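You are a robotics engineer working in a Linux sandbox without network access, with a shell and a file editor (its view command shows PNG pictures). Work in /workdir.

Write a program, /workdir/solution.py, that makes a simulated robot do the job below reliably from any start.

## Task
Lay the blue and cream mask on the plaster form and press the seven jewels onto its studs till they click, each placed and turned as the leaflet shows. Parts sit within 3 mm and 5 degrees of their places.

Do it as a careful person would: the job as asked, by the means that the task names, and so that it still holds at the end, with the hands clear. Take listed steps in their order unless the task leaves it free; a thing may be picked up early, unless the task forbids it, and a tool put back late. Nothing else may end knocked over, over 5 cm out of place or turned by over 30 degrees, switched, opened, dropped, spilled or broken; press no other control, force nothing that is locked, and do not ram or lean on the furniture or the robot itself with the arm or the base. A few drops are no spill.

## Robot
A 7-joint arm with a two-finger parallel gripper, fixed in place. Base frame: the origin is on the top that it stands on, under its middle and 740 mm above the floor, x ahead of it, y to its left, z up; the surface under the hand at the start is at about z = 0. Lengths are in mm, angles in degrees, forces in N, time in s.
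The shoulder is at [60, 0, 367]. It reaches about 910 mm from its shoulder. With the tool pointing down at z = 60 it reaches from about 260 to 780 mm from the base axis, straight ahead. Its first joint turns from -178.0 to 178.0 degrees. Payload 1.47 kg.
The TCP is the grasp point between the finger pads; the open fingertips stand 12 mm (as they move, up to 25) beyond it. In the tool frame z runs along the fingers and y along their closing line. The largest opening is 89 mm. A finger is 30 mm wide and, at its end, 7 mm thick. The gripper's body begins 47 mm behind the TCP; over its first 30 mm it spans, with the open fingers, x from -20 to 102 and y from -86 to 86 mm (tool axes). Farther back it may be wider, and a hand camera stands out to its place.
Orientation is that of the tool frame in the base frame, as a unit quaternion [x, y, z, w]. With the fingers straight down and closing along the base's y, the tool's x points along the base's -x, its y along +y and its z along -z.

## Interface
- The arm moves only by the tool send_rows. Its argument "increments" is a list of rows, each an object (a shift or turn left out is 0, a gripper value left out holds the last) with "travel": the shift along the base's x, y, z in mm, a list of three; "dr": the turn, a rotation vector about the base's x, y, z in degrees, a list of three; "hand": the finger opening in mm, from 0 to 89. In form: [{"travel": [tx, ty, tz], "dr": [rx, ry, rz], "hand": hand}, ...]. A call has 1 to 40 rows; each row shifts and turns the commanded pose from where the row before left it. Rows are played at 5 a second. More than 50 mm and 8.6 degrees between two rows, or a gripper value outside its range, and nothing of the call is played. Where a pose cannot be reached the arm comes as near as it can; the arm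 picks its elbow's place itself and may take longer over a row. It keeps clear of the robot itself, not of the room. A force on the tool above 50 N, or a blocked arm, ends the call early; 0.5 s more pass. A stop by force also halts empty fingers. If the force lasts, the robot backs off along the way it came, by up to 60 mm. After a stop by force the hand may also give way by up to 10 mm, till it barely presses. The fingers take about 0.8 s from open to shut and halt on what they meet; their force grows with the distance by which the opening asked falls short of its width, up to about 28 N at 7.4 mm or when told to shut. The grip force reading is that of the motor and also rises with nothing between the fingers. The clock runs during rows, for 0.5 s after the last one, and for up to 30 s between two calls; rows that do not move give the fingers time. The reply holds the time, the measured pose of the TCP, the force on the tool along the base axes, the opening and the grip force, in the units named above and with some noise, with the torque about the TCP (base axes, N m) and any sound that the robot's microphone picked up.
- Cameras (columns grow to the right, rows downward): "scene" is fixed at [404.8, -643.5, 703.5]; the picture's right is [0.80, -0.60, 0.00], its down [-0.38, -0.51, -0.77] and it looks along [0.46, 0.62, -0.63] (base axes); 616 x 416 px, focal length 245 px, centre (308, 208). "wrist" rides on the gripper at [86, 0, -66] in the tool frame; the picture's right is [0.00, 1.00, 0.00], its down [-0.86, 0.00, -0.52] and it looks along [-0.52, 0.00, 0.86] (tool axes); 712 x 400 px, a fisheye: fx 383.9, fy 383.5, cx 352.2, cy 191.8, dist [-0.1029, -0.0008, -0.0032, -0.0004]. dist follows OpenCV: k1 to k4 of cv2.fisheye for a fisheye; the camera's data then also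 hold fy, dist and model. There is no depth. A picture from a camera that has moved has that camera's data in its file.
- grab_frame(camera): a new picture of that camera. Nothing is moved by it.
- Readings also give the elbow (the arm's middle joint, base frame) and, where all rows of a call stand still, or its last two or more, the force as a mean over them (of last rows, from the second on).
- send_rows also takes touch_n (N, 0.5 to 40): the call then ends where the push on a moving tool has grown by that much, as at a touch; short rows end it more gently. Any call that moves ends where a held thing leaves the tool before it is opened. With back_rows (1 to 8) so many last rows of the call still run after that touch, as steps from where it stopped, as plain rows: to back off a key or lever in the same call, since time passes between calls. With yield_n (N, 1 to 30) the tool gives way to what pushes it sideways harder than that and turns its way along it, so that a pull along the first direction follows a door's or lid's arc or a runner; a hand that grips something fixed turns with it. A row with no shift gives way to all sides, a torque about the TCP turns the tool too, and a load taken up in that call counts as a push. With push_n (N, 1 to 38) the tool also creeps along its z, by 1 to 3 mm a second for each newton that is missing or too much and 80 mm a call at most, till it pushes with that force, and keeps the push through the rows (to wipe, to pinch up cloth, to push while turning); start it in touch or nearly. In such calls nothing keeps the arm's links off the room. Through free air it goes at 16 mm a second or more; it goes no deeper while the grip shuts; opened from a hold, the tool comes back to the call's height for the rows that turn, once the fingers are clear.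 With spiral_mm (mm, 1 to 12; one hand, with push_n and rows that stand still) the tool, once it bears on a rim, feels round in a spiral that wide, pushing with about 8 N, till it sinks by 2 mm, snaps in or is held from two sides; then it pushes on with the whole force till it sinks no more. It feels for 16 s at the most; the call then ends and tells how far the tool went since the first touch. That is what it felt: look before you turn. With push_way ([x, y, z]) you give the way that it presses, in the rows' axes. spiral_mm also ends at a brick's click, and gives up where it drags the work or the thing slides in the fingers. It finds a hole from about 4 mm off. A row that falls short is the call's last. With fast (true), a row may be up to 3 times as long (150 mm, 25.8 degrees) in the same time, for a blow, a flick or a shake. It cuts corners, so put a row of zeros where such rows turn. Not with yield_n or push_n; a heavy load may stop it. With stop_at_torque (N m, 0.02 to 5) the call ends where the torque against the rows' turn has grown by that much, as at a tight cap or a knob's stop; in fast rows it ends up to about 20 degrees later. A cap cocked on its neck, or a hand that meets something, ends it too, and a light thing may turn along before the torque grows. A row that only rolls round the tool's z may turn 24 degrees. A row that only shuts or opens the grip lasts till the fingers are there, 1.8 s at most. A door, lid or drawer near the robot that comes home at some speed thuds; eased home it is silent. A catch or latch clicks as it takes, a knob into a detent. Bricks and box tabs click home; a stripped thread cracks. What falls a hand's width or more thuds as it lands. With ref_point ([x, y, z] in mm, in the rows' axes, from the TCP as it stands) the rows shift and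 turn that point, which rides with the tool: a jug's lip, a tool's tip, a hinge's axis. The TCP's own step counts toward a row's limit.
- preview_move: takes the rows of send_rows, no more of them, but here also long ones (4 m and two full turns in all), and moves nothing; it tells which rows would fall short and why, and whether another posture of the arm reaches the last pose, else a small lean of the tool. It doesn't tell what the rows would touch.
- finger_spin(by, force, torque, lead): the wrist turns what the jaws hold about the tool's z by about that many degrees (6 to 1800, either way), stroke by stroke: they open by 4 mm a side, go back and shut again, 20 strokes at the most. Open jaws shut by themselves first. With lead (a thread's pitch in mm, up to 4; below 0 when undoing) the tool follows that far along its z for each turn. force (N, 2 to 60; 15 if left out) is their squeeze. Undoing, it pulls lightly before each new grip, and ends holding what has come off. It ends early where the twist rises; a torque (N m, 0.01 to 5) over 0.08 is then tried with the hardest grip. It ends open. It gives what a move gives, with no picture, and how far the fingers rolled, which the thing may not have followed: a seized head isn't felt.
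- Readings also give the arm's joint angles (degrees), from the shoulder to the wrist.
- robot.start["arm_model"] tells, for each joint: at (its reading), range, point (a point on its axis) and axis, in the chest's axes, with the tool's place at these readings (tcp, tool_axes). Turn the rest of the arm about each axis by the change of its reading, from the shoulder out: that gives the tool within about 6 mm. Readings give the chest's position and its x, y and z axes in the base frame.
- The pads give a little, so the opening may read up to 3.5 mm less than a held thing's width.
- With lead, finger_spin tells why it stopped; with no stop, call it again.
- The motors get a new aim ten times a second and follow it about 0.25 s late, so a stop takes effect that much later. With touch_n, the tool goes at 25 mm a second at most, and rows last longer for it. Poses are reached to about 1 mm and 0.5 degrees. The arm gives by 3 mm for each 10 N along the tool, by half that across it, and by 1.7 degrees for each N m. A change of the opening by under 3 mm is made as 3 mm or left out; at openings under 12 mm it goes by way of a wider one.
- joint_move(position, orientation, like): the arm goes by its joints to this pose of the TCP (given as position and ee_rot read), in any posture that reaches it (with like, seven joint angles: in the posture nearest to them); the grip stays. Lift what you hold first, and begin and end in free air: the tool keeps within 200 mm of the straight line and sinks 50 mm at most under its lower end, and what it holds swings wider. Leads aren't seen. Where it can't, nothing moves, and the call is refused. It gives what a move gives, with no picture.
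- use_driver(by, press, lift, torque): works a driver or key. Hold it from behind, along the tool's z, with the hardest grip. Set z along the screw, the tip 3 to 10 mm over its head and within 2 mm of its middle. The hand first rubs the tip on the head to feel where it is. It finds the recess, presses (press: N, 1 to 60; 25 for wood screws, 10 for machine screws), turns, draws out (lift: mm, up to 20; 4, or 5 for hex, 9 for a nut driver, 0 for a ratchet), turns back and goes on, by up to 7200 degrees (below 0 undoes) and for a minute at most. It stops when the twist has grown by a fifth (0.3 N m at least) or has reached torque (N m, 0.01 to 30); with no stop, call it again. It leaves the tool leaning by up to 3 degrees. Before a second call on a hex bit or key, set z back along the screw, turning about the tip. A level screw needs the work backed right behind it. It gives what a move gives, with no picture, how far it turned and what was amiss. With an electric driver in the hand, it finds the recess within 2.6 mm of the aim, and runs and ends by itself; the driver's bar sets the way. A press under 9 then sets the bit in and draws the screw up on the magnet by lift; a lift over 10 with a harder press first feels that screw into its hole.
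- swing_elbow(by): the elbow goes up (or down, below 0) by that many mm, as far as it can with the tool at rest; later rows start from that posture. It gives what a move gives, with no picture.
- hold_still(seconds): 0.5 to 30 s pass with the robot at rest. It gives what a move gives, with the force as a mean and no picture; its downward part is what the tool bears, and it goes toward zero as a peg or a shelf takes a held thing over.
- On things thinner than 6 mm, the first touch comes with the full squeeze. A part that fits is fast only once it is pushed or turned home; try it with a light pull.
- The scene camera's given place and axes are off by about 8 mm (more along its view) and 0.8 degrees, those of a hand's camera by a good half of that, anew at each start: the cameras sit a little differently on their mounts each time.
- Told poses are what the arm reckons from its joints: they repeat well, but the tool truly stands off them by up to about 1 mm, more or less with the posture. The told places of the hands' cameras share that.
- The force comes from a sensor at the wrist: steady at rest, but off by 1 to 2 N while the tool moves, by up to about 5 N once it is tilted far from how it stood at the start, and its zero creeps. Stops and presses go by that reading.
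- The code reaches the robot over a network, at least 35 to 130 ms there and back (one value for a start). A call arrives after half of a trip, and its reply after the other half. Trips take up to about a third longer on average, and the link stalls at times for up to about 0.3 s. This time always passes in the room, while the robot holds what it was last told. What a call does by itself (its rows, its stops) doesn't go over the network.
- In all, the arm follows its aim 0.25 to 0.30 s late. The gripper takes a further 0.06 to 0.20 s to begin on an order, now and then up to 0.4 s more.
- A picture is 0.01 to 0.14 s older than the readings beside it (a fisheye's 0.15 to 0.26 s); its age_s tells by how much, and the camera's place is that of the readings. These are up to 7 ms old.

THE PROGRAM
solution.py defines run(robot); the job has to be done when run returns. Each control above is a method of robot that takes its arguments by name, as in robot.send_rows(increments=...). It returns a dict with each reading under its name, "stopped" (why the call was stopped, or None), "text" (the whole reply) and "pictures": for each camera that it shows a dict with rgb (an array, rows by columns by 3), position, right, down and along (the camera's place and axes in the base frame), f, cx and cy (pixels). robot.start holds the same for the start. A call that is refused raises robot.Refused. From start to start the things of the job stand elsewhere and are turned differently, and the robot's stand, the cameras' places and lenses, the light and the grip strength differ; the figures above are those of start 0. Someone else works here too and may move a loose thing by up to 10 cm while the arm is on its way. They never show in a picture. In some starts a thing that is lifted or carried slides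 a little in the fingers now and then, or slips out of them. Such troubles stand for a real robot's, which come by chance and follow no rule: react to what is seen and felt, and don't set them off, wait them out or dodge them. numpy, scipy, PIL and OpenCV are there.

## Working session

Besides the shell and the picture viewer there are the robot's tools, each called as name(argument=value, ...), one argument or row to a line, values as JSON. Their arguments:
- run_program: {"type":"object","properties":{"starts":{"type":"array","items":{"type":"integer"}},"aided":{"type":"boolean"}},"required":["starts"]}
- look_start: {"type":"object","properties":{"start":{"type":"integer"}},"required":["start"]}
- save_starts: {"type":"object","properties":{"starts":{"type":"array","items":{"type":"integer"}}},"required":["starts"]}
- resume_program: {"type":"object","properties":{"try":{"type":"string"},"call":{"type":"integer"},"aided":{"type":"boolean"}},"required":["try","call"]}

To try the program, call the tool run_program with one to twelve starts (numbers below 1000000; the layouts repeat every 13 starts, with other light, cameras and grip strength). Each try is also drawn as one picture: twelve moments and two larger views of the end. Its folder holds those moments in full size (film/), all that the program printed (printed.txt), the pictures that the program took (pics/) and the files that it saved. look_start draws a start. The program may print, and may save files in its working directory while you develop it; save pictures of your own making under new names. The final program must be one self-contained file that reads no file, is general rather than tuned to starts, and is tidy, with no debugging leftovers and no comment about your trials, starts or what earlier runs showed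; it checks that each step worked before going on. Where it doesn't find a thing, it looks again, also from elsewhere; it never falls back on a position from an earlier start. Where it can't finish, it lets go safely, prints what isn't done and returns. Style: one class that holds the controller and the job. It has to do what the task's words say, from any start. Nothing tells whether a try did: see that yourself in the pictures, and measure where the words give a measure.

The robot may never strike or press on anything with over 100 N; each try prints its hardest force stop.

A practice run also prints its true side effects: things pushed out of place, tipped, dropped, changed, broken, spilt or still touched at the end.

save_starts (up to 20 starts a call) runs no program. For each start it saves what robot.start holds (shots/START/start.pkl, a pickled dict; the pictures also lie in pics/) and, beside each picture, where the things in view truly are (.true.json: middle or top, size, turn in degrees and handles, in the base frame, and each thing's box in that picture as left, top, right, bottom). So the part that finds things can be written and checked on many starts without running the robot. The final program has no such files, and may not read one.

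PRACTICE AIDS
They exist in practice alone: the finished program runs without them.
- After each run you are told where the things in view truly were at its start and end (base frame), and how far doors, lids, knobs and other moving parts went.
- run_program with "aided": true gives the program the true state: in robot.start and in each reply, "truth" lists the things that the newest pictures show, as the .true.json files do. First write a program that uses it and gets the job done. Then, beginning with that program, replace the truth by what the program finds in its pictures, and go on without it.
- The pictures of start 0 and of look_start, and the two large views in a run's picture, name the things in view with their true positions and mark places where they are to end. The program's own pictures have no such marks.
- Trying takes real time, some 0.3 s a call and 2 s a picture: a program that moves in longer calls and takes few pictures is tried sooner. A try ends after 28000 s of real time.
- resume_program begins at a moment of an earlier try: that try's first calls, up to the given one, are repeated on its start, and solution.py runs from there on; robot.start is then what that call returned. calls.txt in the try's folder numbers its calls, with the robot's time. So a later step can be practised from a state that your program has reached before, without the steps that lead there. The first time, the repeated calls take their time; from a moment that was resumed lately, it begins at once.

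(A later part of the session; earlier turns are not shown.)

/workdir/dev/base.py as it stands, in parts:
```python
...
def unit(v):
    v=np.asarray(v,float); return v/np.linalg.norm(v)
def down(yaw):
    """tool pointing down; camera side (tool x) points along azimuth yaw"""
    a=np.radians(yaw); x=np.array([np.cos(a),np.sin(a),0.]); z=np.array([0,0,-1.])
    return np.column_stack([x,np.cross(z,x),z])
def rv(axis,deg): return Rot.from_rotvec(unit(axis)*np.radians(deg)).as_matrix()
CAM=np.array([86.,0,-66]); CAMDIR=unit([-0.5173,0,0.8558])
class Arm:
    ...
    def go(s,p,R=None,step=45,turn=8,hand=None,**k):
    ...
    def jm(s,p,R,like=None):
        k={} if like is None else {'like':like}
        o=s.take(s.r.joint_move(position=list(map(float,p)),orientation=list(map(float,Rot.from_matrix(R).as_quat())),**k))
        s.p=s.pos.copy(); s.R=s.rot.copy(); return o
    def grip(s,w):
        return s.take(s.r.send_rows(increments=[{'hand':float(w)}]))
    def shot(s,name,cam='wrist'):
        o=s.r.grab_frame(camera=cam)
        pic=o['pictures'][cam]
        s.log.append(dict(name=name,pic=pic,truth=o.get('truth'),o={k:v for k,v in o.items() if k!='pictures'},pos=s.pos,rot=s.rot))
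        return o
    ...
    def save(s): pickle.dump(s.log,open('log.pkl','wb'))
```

View /workdir/pics/a.png

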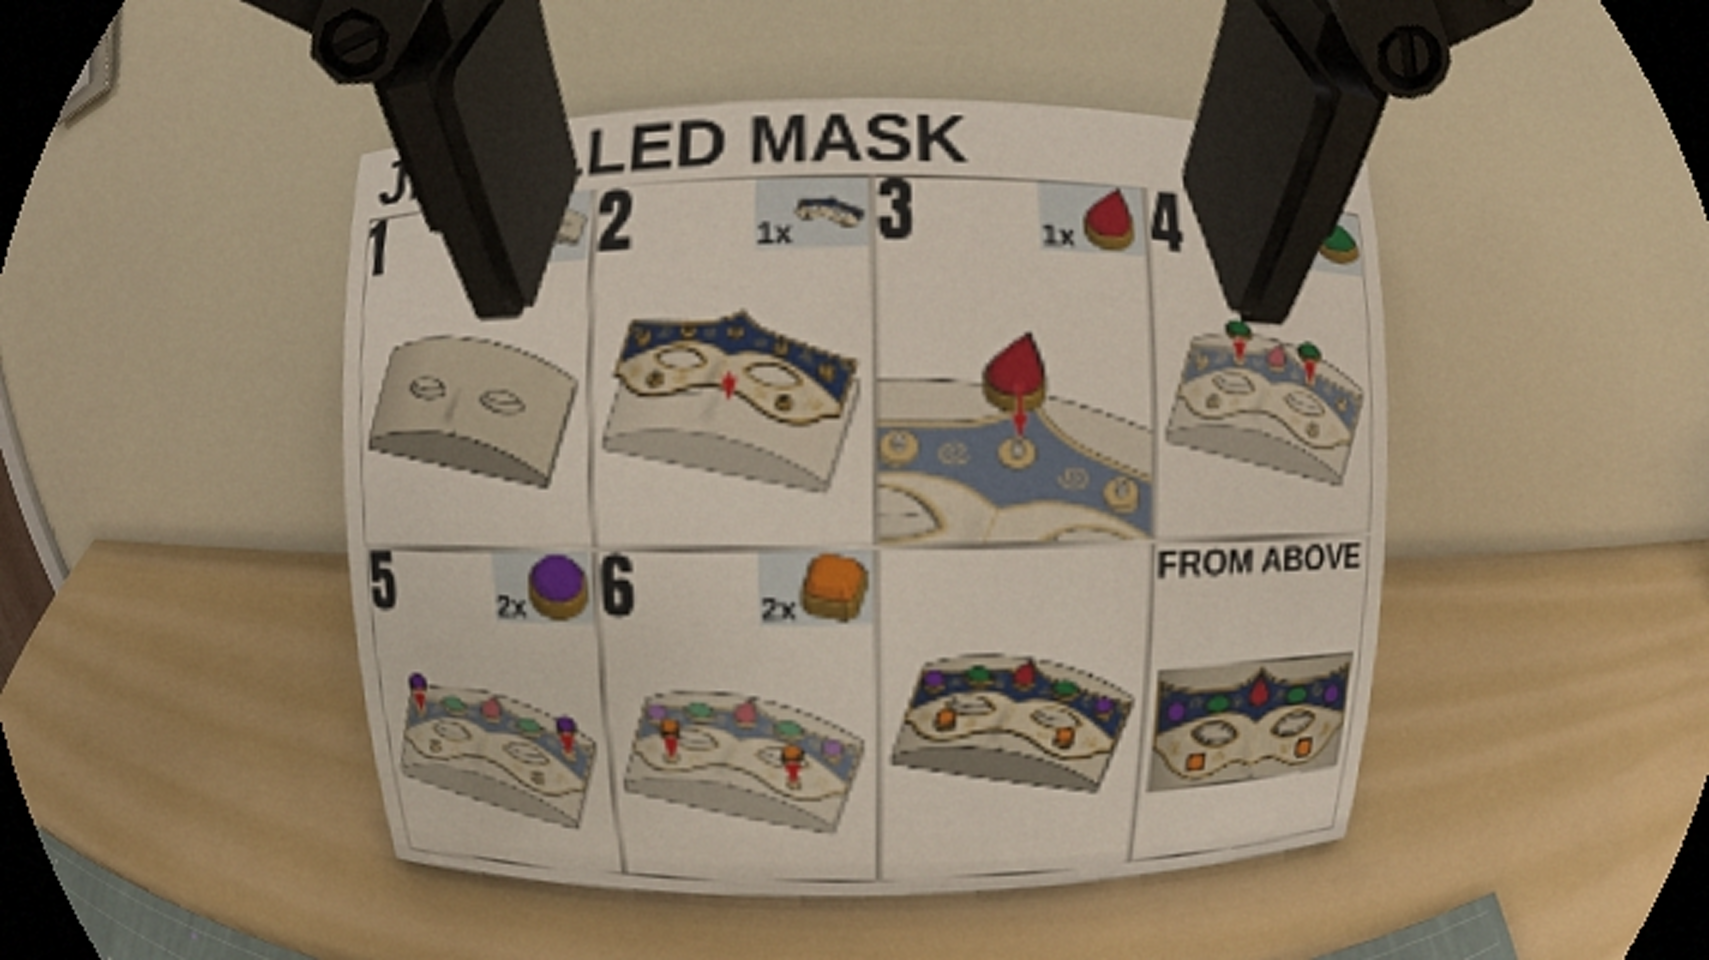

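View /workdir/pics/b.png

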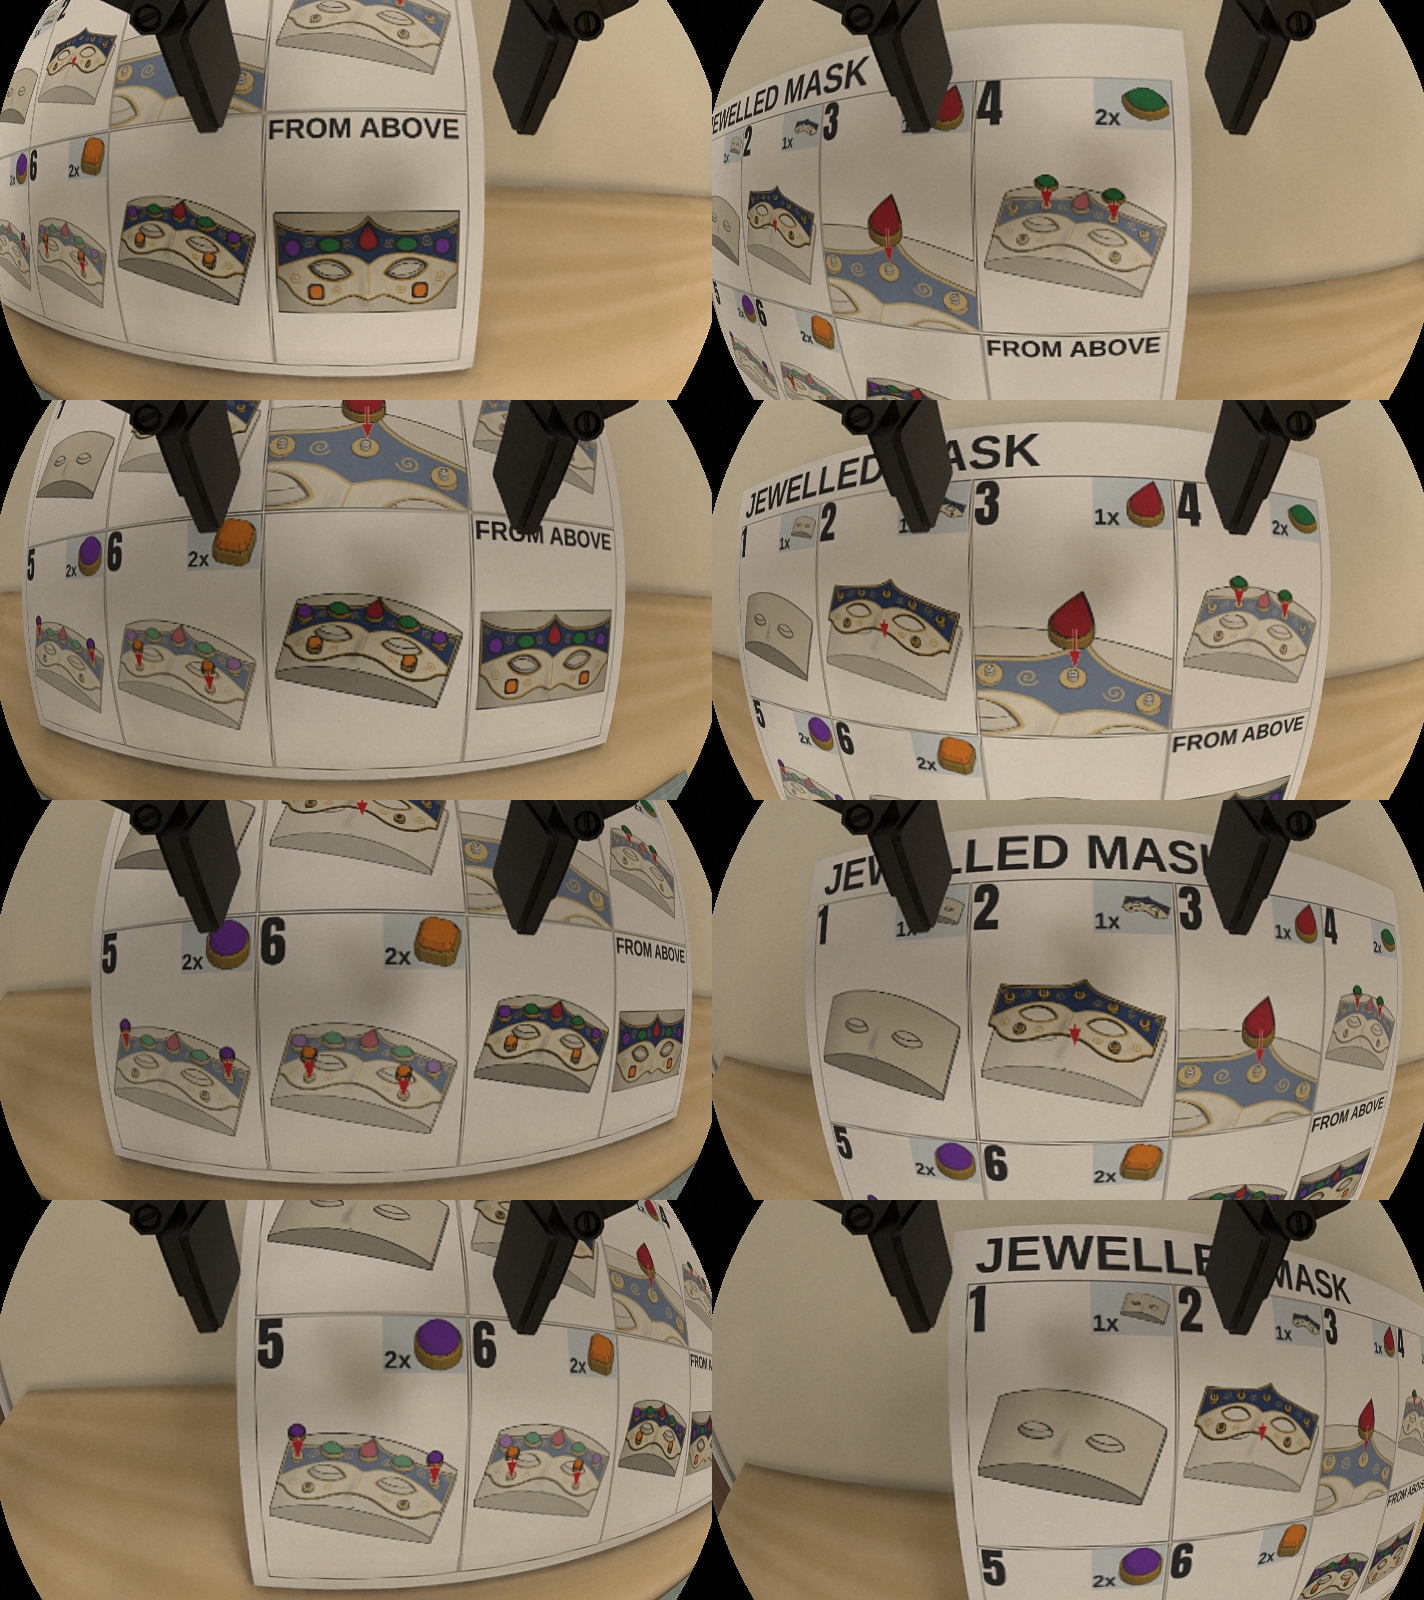

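View /workdir/pics/c.png

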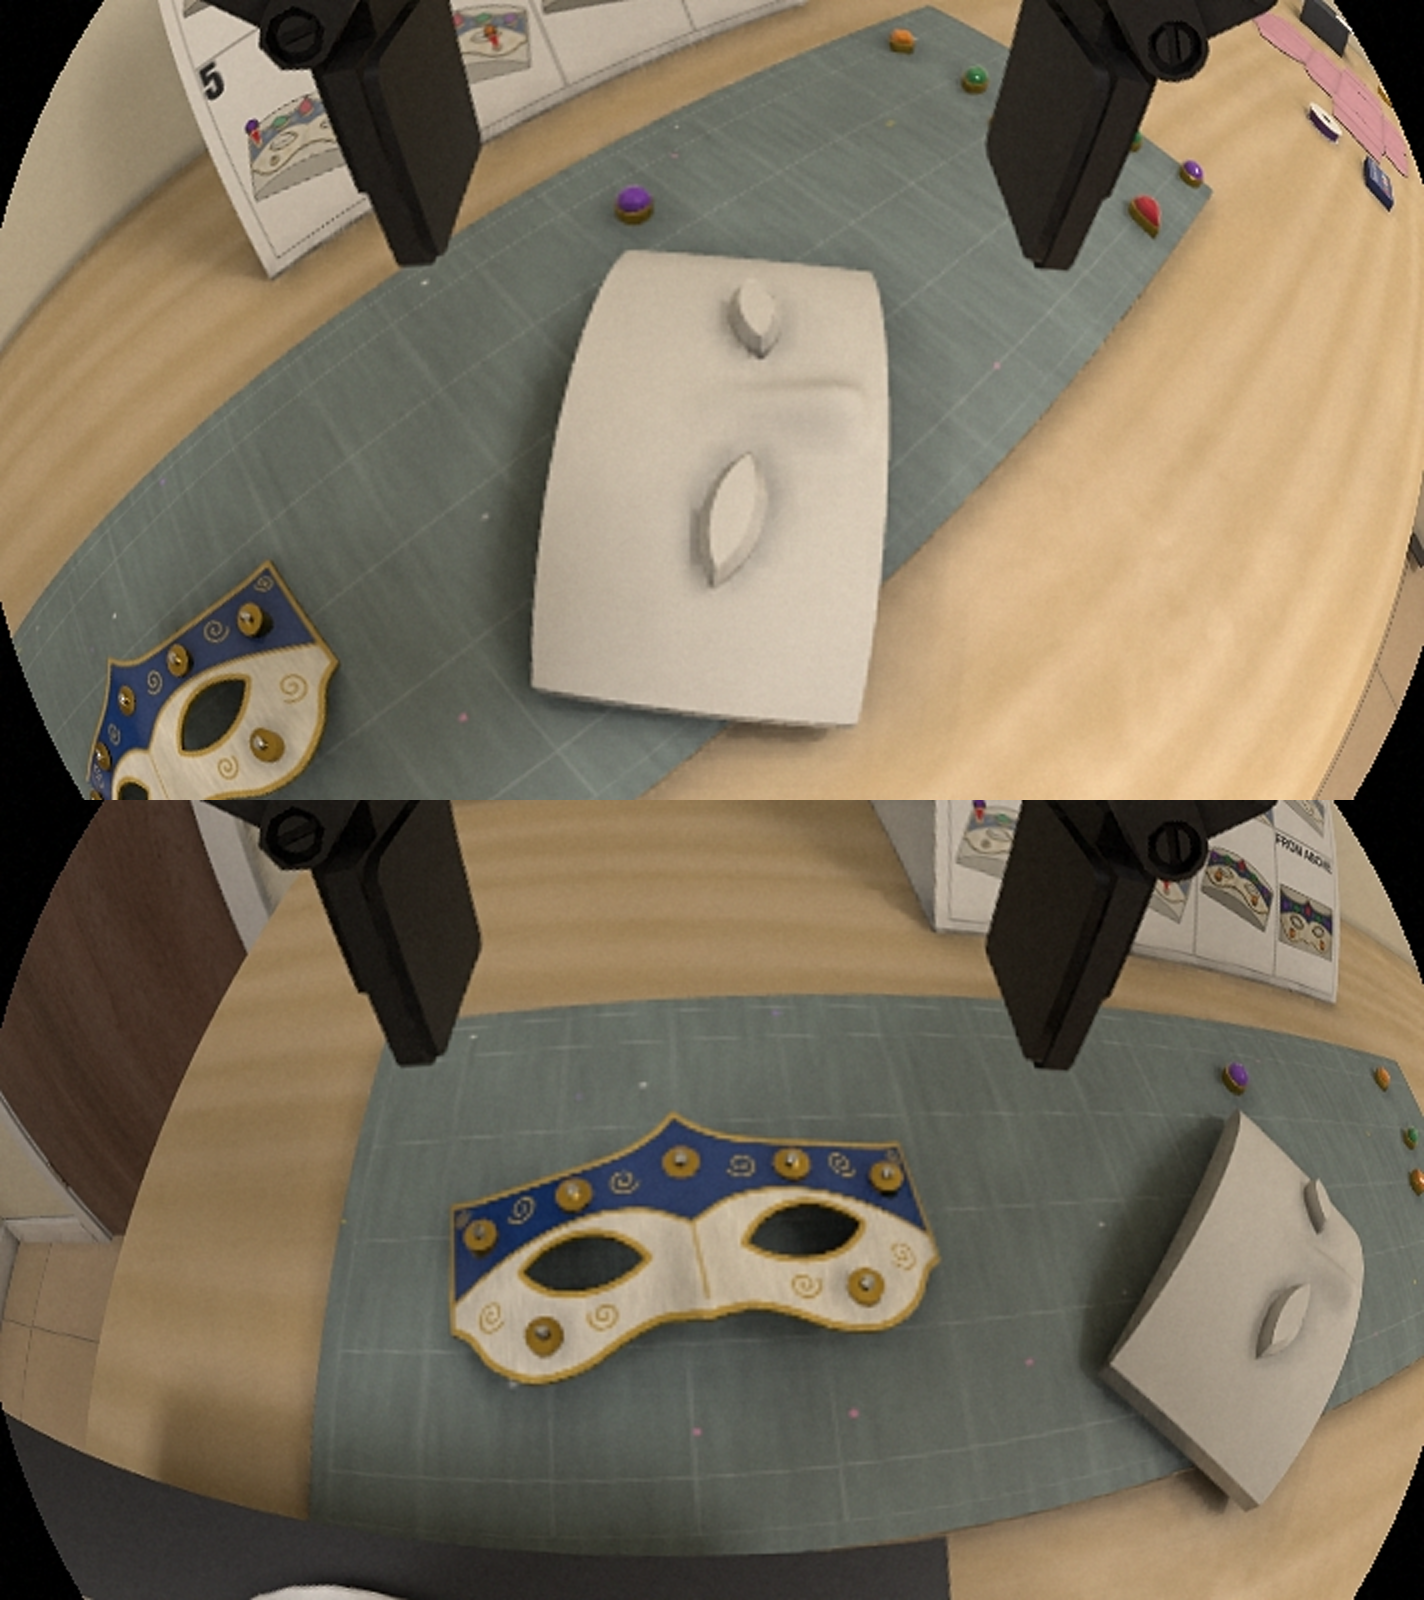

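```bash
cd /workdir; python3 -c "
import pickle,cv2,numpy as np
L=pickle.load(open('runs/004_start6/log.pkl','rb'))
im=L[1]['pic']['rgb'][::-1,::-1,::-1]
cv2.imwrite('pics/a.png',cv2.resize(im[200:325,265:470],None,fx=6,fy=6,interpolation=cv2.INTER_CUBIC))
print(cv2.imread('runs/004_start6/film.png').shape, cv2.imread('runs/004_start6/film/05_11s.png').shape)
"
```

```text
(1000, 1280, 3) (400, 640, 3)
```

View /workdir/pics/a.png

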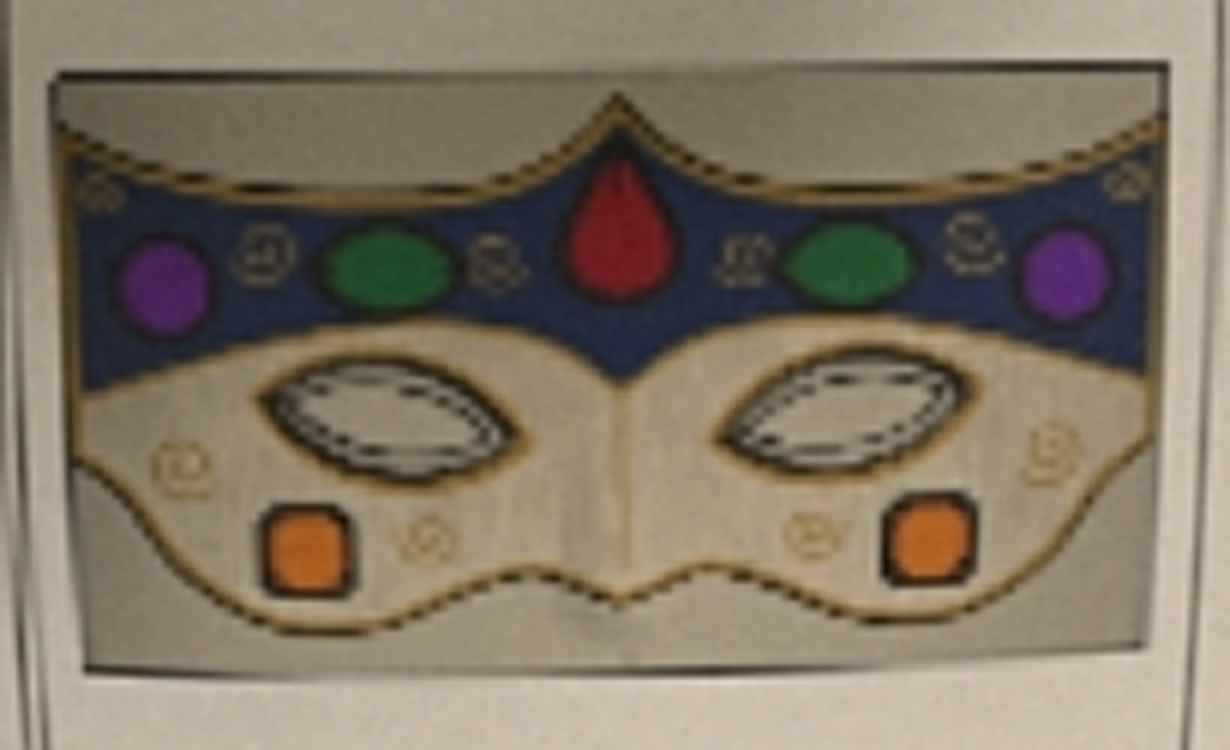

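View /workdir/runs/004_start6/film.png

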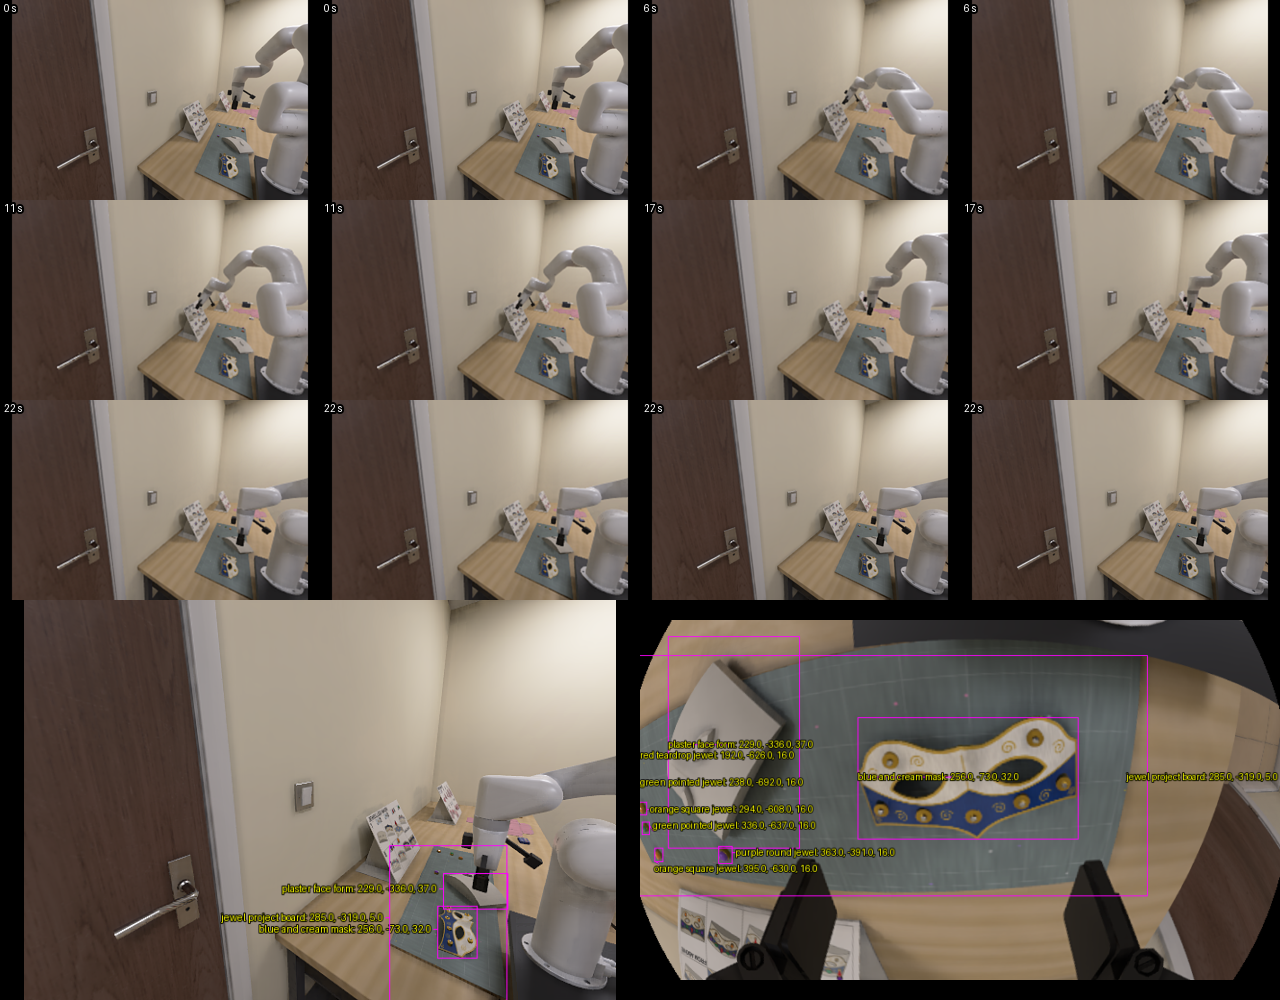

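```bash
cd /workdir; cat > dev/kin.py <<'EOF'
class Kin:
    def __init__(s,start):
        m=start['arm_model']; c=np.array(start['chest position'],float); c=np.array([0,0,367.])
        s.q0=np.radians(m['at']); s.lim=np.radians(m['range'])
        s.pt=np.array(m['point'])+c; s.ax=np.array([unit(a) for a in m['axis']])
        s.tcp=np.array(m['tcp'])+c; s.R0=Rot.from_matrix(np.array(m['tool_axes']).T).as_matrix()
    def fk(s,q):
        R=np.eye(3); t=np.zeros(3); P=[];A=[]
        M=Rot.from_rotvec(s.ax*(q-s.q0)[:,None]).as_matrix()
        for i in range(7):
            P.append(R@s.pt[i]+t); A.append(R@s.ax[i])
            t=t+R@(s.pt[i]-M[i]@s.pt[i]); R=R@M[i]
        return R@s.tcp+t,R@s.R0,np.array(P),np.array(A)
    def ik(s,p,R,q=None):
        az=np.arctan2(p[1],p[0]-60)
        ref=np.array([az,0.2,0,2.0,0,1.0,0])
        if q is None:
            q=ref.copy(); _,R1,_,A=s.fk(q)
            x=R1.T@R[:,0]; q[6]=np.arctan2(x[1],x[0])*np.sign(A[6]@R1[:,2])
        q=q.copy()
        for it in range(80):
            t,Rq,P,A=s.fk(q)
            e=np.r_[(p-t)/300,Rot.from_matrix(R@Rq.T).as_rotvec()]
            J=np.vstack([np.cross(A,t-P).T/300,A.T])
            Ji=J.T@np.linalg.inv(J@J.T+1e-3*np.eye(6))
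            pull=np.zeros(7); pull[2]=-0.3*q[2]
            dq=Ji@e+(np.eye(7)-Ji@J)@pull*(it<50)
            q+=dq*min(1,0.4/(np.abs(dq).max()+1e-9))
            q[6]=(q[6]+np.pi)%(2*np.pi)-np.pi
            q[:6]=np.clip(q[:6],s.lim[:6,0]+.03,s.lim[:6,1]-.03)
            if np.abs(dq).max()<1e-4: break
        return q if np.linalg.norm(e)<3e-3 and abs(q[6])<np.radians(172) else None
def view_rot(az,tilt):
    """camera side toward azimuth az; tilt>0: camera side goes down"""
    R=down(az); return R@rv([0,1,0],-tilt)
EOF
cat > dev/e2.py <<'EOF'
def visit(a,K,T,az,tilt,dist,name,safe=200):
    R=view_rot(az,tilt); p=np.asarray(T,float)-R@(CAM+CAMDIR*dist)
    hi=np.array([p[0],p[1],max(p[2],safe)])
    q=K.ik(hi,R); 
    if q is None or K.ik(p,R) is None: print('no ik',name,az,tilt); return
    a.go([a.p[0],a.p[1],max(a.p[2],safe)])
    try: o=a.jm(hi,R,like=list(np.degrees(q)))
    except a.r.Refused as e: print('refused',name,az,tilt,e); return
    print(name,az,tilt,'q',np.degrees(q).round(0),o['joint angles'],o['time'],o['stopped'])
    a.go(p,R); a.r.hold_still(seconds=0.5); a.shot(name)
def run(robot):
    a=Arm(robot); K=Kin(robot.start)
    print(K.fk(np.radians(robot.start['joint angles']))[:2])
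    print(robot.preview_move(increments=[{'travel':[600,0,-200]},{'dr':[0,0,200]}]))
    for name,T in (('form',[370,264,50]),('mask',[119,356,40])):
        for az,tilt,d in ((-90,-31,200),(-45,-31,200),(135,-31,200),(-90,0,200),(-90,22,200),(-135,15,210),(180,15,220),(135,0,210),(90,0,180),(45,0,210),(0,15,220),(-45,15,210)):
            visit(a,K,T,az,tilt,d,name)
    a.go([a.p[0],a.p[1],250]); 
    for w in (89,70,50,35,25,18,12,0):
        o=a.grip(w); print(w,o['gripper_width'],o['gripper_force'],o['time']); a.shot('finger%.1f'%o['gripper_width'])
    a.save()
EOF
cat dev/base.py dev/kin.py dev/e2.py > solution.py; python3 -c "
import pickle
exec(open('solution.py').read())
K=Kin(pickle.load(open('shots/11/start.pkl','rb')))
print(view_rot(-90,20).round(2), view_rot(-90,-31)@CAMDIR)
for az in (-90,0,90,180): print(np.degrees(K.ik(np.array([370,264,100.]),down(az))).round())
"
```

```text
[[ 0.   -1.   -0.  ]
 [-0.94 -0.    0.34]
 [-0.34  0.   -0.94]] [-1.61841329e-19  2.64306949e-03 -9.99996507e-01]
[ 40.  16.   0. 142.   0.  22. 130.]
[ 40.  16.   0. 142.   0.  22.  40.]
[ 40.  16.  -0. 142.   0.  22. -50.]
[  40.   16.    0.  142.    0.   22. -140.]
```

run_program(
  starts=[11],
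)

```text
start 11: the program ran to its end; ended at 148 s after 133 calls; force stops 0; side effects: none; picture: runs/005_start11/film.png
truly, at the start (base frame, mm): plaster face form middle [370.0, 264.0, 37.0], turned 0.0 degrees; blue and cream mask middle [119.0, 356.0, 32.0], turned -14.0 degrees; red teardrop jewel middle [646.0, 410.0, 16.0], turned 11.0 degrees; green pointed jewel middle [753.0, 225.0, 16.0], turned -102.0 degrees; green pointed jewel middle [404.0, 174.0, 16.0], turned 137.0 degrees; purple round jewel middle [346.0, 161.0, 11.0], turned 26.0 degrees; purple round jewel middle [449.0, 412.0, 16.0], turned 76.0 degrees; orange square jewel middle [634.0, 171.0, 16.0], turned -129.0 degrees; orange square jewel middle [601.0, 402.0, 16.0], turned 23.0 degrees; jewel leaflet middle [401.0, 563.0, 133.0], turned -4.0 degrees; jewel project board middle [371.0, 300.0, 5.0], turned 0.0 degrees
truly, at the end (base frame, mm): plaster face form middle [370.0, 264.0, 37.0], turned 0.0 degrees; blue and cream mask middle [119.0, 356.0, 32.0], turned -14.0 degrees; green pointed jewel middle [404.0, 174.0, 16.0], turned 137.0 degrees; purple round jewel middle [346.0, 161.0, 11.0], turned 26.0 degrees; purple round jewel middle [449.0, 412.0, 16.0], turned 76.0 degrees; jewel project board middle [371.0, 300.0, 5.0], turned 0.0 degrees; jewel leaflet middle [401.0, 563.0, 133.0], turned -4.0 degrees
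form -45 -31 q [ 60.   6.   0. 135. -38.  55. 131.] [56.3, 6.0, 3.4, 134.6, -38.1, 54.8, 131.3] 11.0 None
form 135 -31 q [  22.   10.   -0.  129.   33.   59. -135.] [18.7, 9.7, 2.9, 129.5, 33.1, 58.9, -135.2] 20.1 None
form -90 0 q [ 39.  -2.   0. 142.   0.  40. 128.] [33.3, -1.9, 5.2, 142.3, 0.3, 39.7, 128.3] 29.1 None
form -90 22 q [ 28. -10.  -0. 154.  40.  31.  84.] [26.4, -9.6, 1.2, 154.0, 40.2, 31.5, 83.7] 33.5 None
form -135 15 q [ 40. -17.  -0. 163.   4.  18. 171.] [37.9, -16.5, 2.2, 163.4, 6.6, 18.3, 169.0] 39.0 None
form 180 15 q [  50.  -12.    0.  156.  -25.   28. -109.] [49.9, -12.2, -0.3, 156.5, -24.7, 28.0, -109.5] 48.4 None
form 135 0 q [ 44.  -0.   0. 140.   0.  40. -91.] [46.4, -0.1, -2.8, 140.3, -0.2, 40.0, -90.9] 52.3 None
form 90 0 q [ 41.   1.   0. 139.   0.  40. -49.] [43.8, 0.7, -2.6, 139.4, 0.1, 39.9, -48.9] 56.6 None
form 45 0 q [ 41.   4.   0. 136.   0.  41.  -4.] [42.7, 3.9, -2.1, 135.5, 0.2, 40.8, -4.3] 61.3 None
form 0 15 q [ 32.  16.   0. 117.   9.  60.  27.] [32.4, 16.0, -0.4, 117.3, 9.2, 60.0, 26.3] 65.4 None
form -45 15 q [ 27.   4.   0. 134.  20.  48.  58.] [31.0, 4.2, -3.7, 134.7, 19.9, 47.3, 58.3] 69.7 None
no ik mask -90 -31
mask -45 -31 q [ 96.  13.   0. 123. -20.  70. 152.] [93.2, 13.2, 2.9, 123.2, -20.8, 70.2, 153.0] 75.4 None
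mask 135 -31 q [  63.  -15.   -0.  160.   53.   38. -116.] [64.0, -14.8, -1.3, 159.6, 53.0, 37.7, -115.9] 84.5 None
mask -90 0 q [ 80. -12.   0. 153.   0.  39. 170.] [75.4, -11.6, 4.8, 152.7, 1.4, 38.9, 169.0] 94.1 None
mask -90 22 q [ 80. -32.  -0. 178.  17.  13. 154.] [79.0, -31.4, 1.7, 177.5, 19.7, 12.9, 152.0] 98.5 None
mask -135 15 q [  89.  -22.    0.  166.  -23.   28. -116.] [90.4, -22.6, -1.5, 165.9, -24.1, 27.6, -115.3] 107.9 None
mask 180 15 q [ 97.  -8.   0. 149. -22.  43. -66.] [92.2, -7.6, 4.5, 148.8, -21.3, 42.6, -67.3] 112.8 None
mask 135 0 q [ 83.  -6.   0. 147.   0.  39. -52.] [83.6, -5.8, -0.3, 146.7, 0.2, 39.2, -51.8] 117.2 None
mask 90 0 q [ 81.  -7.   0. 148.   0.  39.  -9.] [77.2, -7.2, 3.6, 148.2, 0.8, 38.9, -9.8] 122.0 None
mask 45 0 q [ 79.  -5.   0. 146.   0.  39.  34.] [70.5, -5.0, 8.1, 145.7, 1.3, 39.3, 32.6] 126.8 None
mask 0 15 q [ 65.  -1.  -0. 141.  18.  48.  52.] [62.0, -1.3, 3.2, 140.9, 18.7, 48.5, 51.7] 131.0 None
mask -45 15 q [ 68. -17.  -0. 159.  25.  34.  92.] [64.8, -16.6, 3.2, 159.1, 26.6, 34.4, 91.6] 135.8 None
89 88.7 0.1 139.9
70 70.1 0.0 141.1
50 49.9 0.1 142.4
35 34.7 0.1 143.6
25 24.8 0.2 144.7
18 18.0 0.0 145.9
12 12.1 0.0 147.0
0 0.0 22.4 148.3
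```

```bash
cd /workdir; head -12 runs/005_start11/printed.txt; cat > dev/u.py <<'EOF'
import pickle,cv2,numpy as np
def grid(l,n):
    h=max(i.shape[0] for i in l); w=max(i.shape[1] for i in l)
    l=[cv2.copyMakeBorder(i,0,h-i.shape[0],0,w-i.shape[1],0) for i in l]
    while len(l)%n: l=l+[np.zeros_like(l[0])]
    return np.vstack([np.hstack(l[i:i+n]) for i in range(0,len(l),n)])
def up(i,f): return cv2.resize(np.ascontiguousarray(i),None,fx=f,fy=f,interpolation=cv2.INTER_CUBIC)
def load(d): return pickle.load(open(f'/workdir/runs/{d}/log.pkl','rb'))
def flip(l): return l['pic']['rgb'][::-1,::-1,::-1]
EOF
python3 -c "
from dev.u import *
L=load('005_start11')
F=[l for l in L if l['name']=='form'];M=[l for l in L if l['name']=='mask'];G=[l for l in L if l['name'][:3]=='fin']
cv2.imwrite('pics/a.png',grid([flip(l)[:,130:590] for l in F],4))
cv2.imwrite('pics/b.png',grid([flip(l)[:,130:590] for l in M],4))
cv2.imwrite('pics/c.png',grid([flip(l)[:160] for l in G],2))
"
```

```text
(array([159.71417646, 384.1311387 , 307.72851544]), array([[-9.99999668e-01,  7.43067307e-04,  3.34405389e-04],
       [ 7.43192870e-04,  9.99999653e-01,  3.75514768e-04],
       [-3.34126240e-04,  3.75763171e-04, -9.99999874e-01]]))
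{'stopped': None, 'text': 'would fall short: row 1, 2 (row 1: the arm is stretched; short by 89.0 mm and 0.0 degrees; no clear posture reaches the last pose from here)', 'would fall short': 'row 1, 2 (row 1: the arm is stretched; short by 89.0 mm and 0.0 degrees; no clear posture reaches the last pose from here)', 'pictures': {}}
form -90 -31 q [ 54.  22.   0. 110. -19.  74. 153.] [54.2, 21.9, -0.7, 110.4, -18.3, 74.4, 152.5] 6.7 None
form -45 -31 q [ 60.   6.   0. 135. -38.  55. 131.] [56.3, 6.0, 3.4, 134.6, -38.1, 54.8, 131.3] 11.0 None
form 135 -31 q [  22.   10.   -0.  129.   33.   59. -135.] [18.7, 9.7, 2.9, 129.5, 33.1, 58.9, -135.2] 20.1 None
form -90 0 q [ 39.  -2.   0. 142.   0.  40. 128.] [33.3, -1.9, 5.2, 142.3, 0.3, 39.7, 128.3] 29.1 None
form -90 22 q [ 28. -10.  -0. 154.  40.  31.  84.] [26.4, -9.6, 1.2, 154.0, 40.2, 31.5, 83.7] 33.5 None
form -135 15 q [ 40. -17.  -0. 163.   4.  18. 171.] [37.9, -16.5, 2.2, 163.4, 6.6, 18.3, 169.0] 39.0 None
form 180 15 q [  50.  -12.    0.  156.  -25.   28. -109.] [49.9, -12.2, -0.3, 156.5, -24.7, 28.0, -109.5] 48.4 None
form 135 0 q [ 44.  -0.   0. 140.   0.  40. -91.] [46.4, -0.1, -2.8, 140.3, -0.2, 40.0, -90.9] 52.3 None
```

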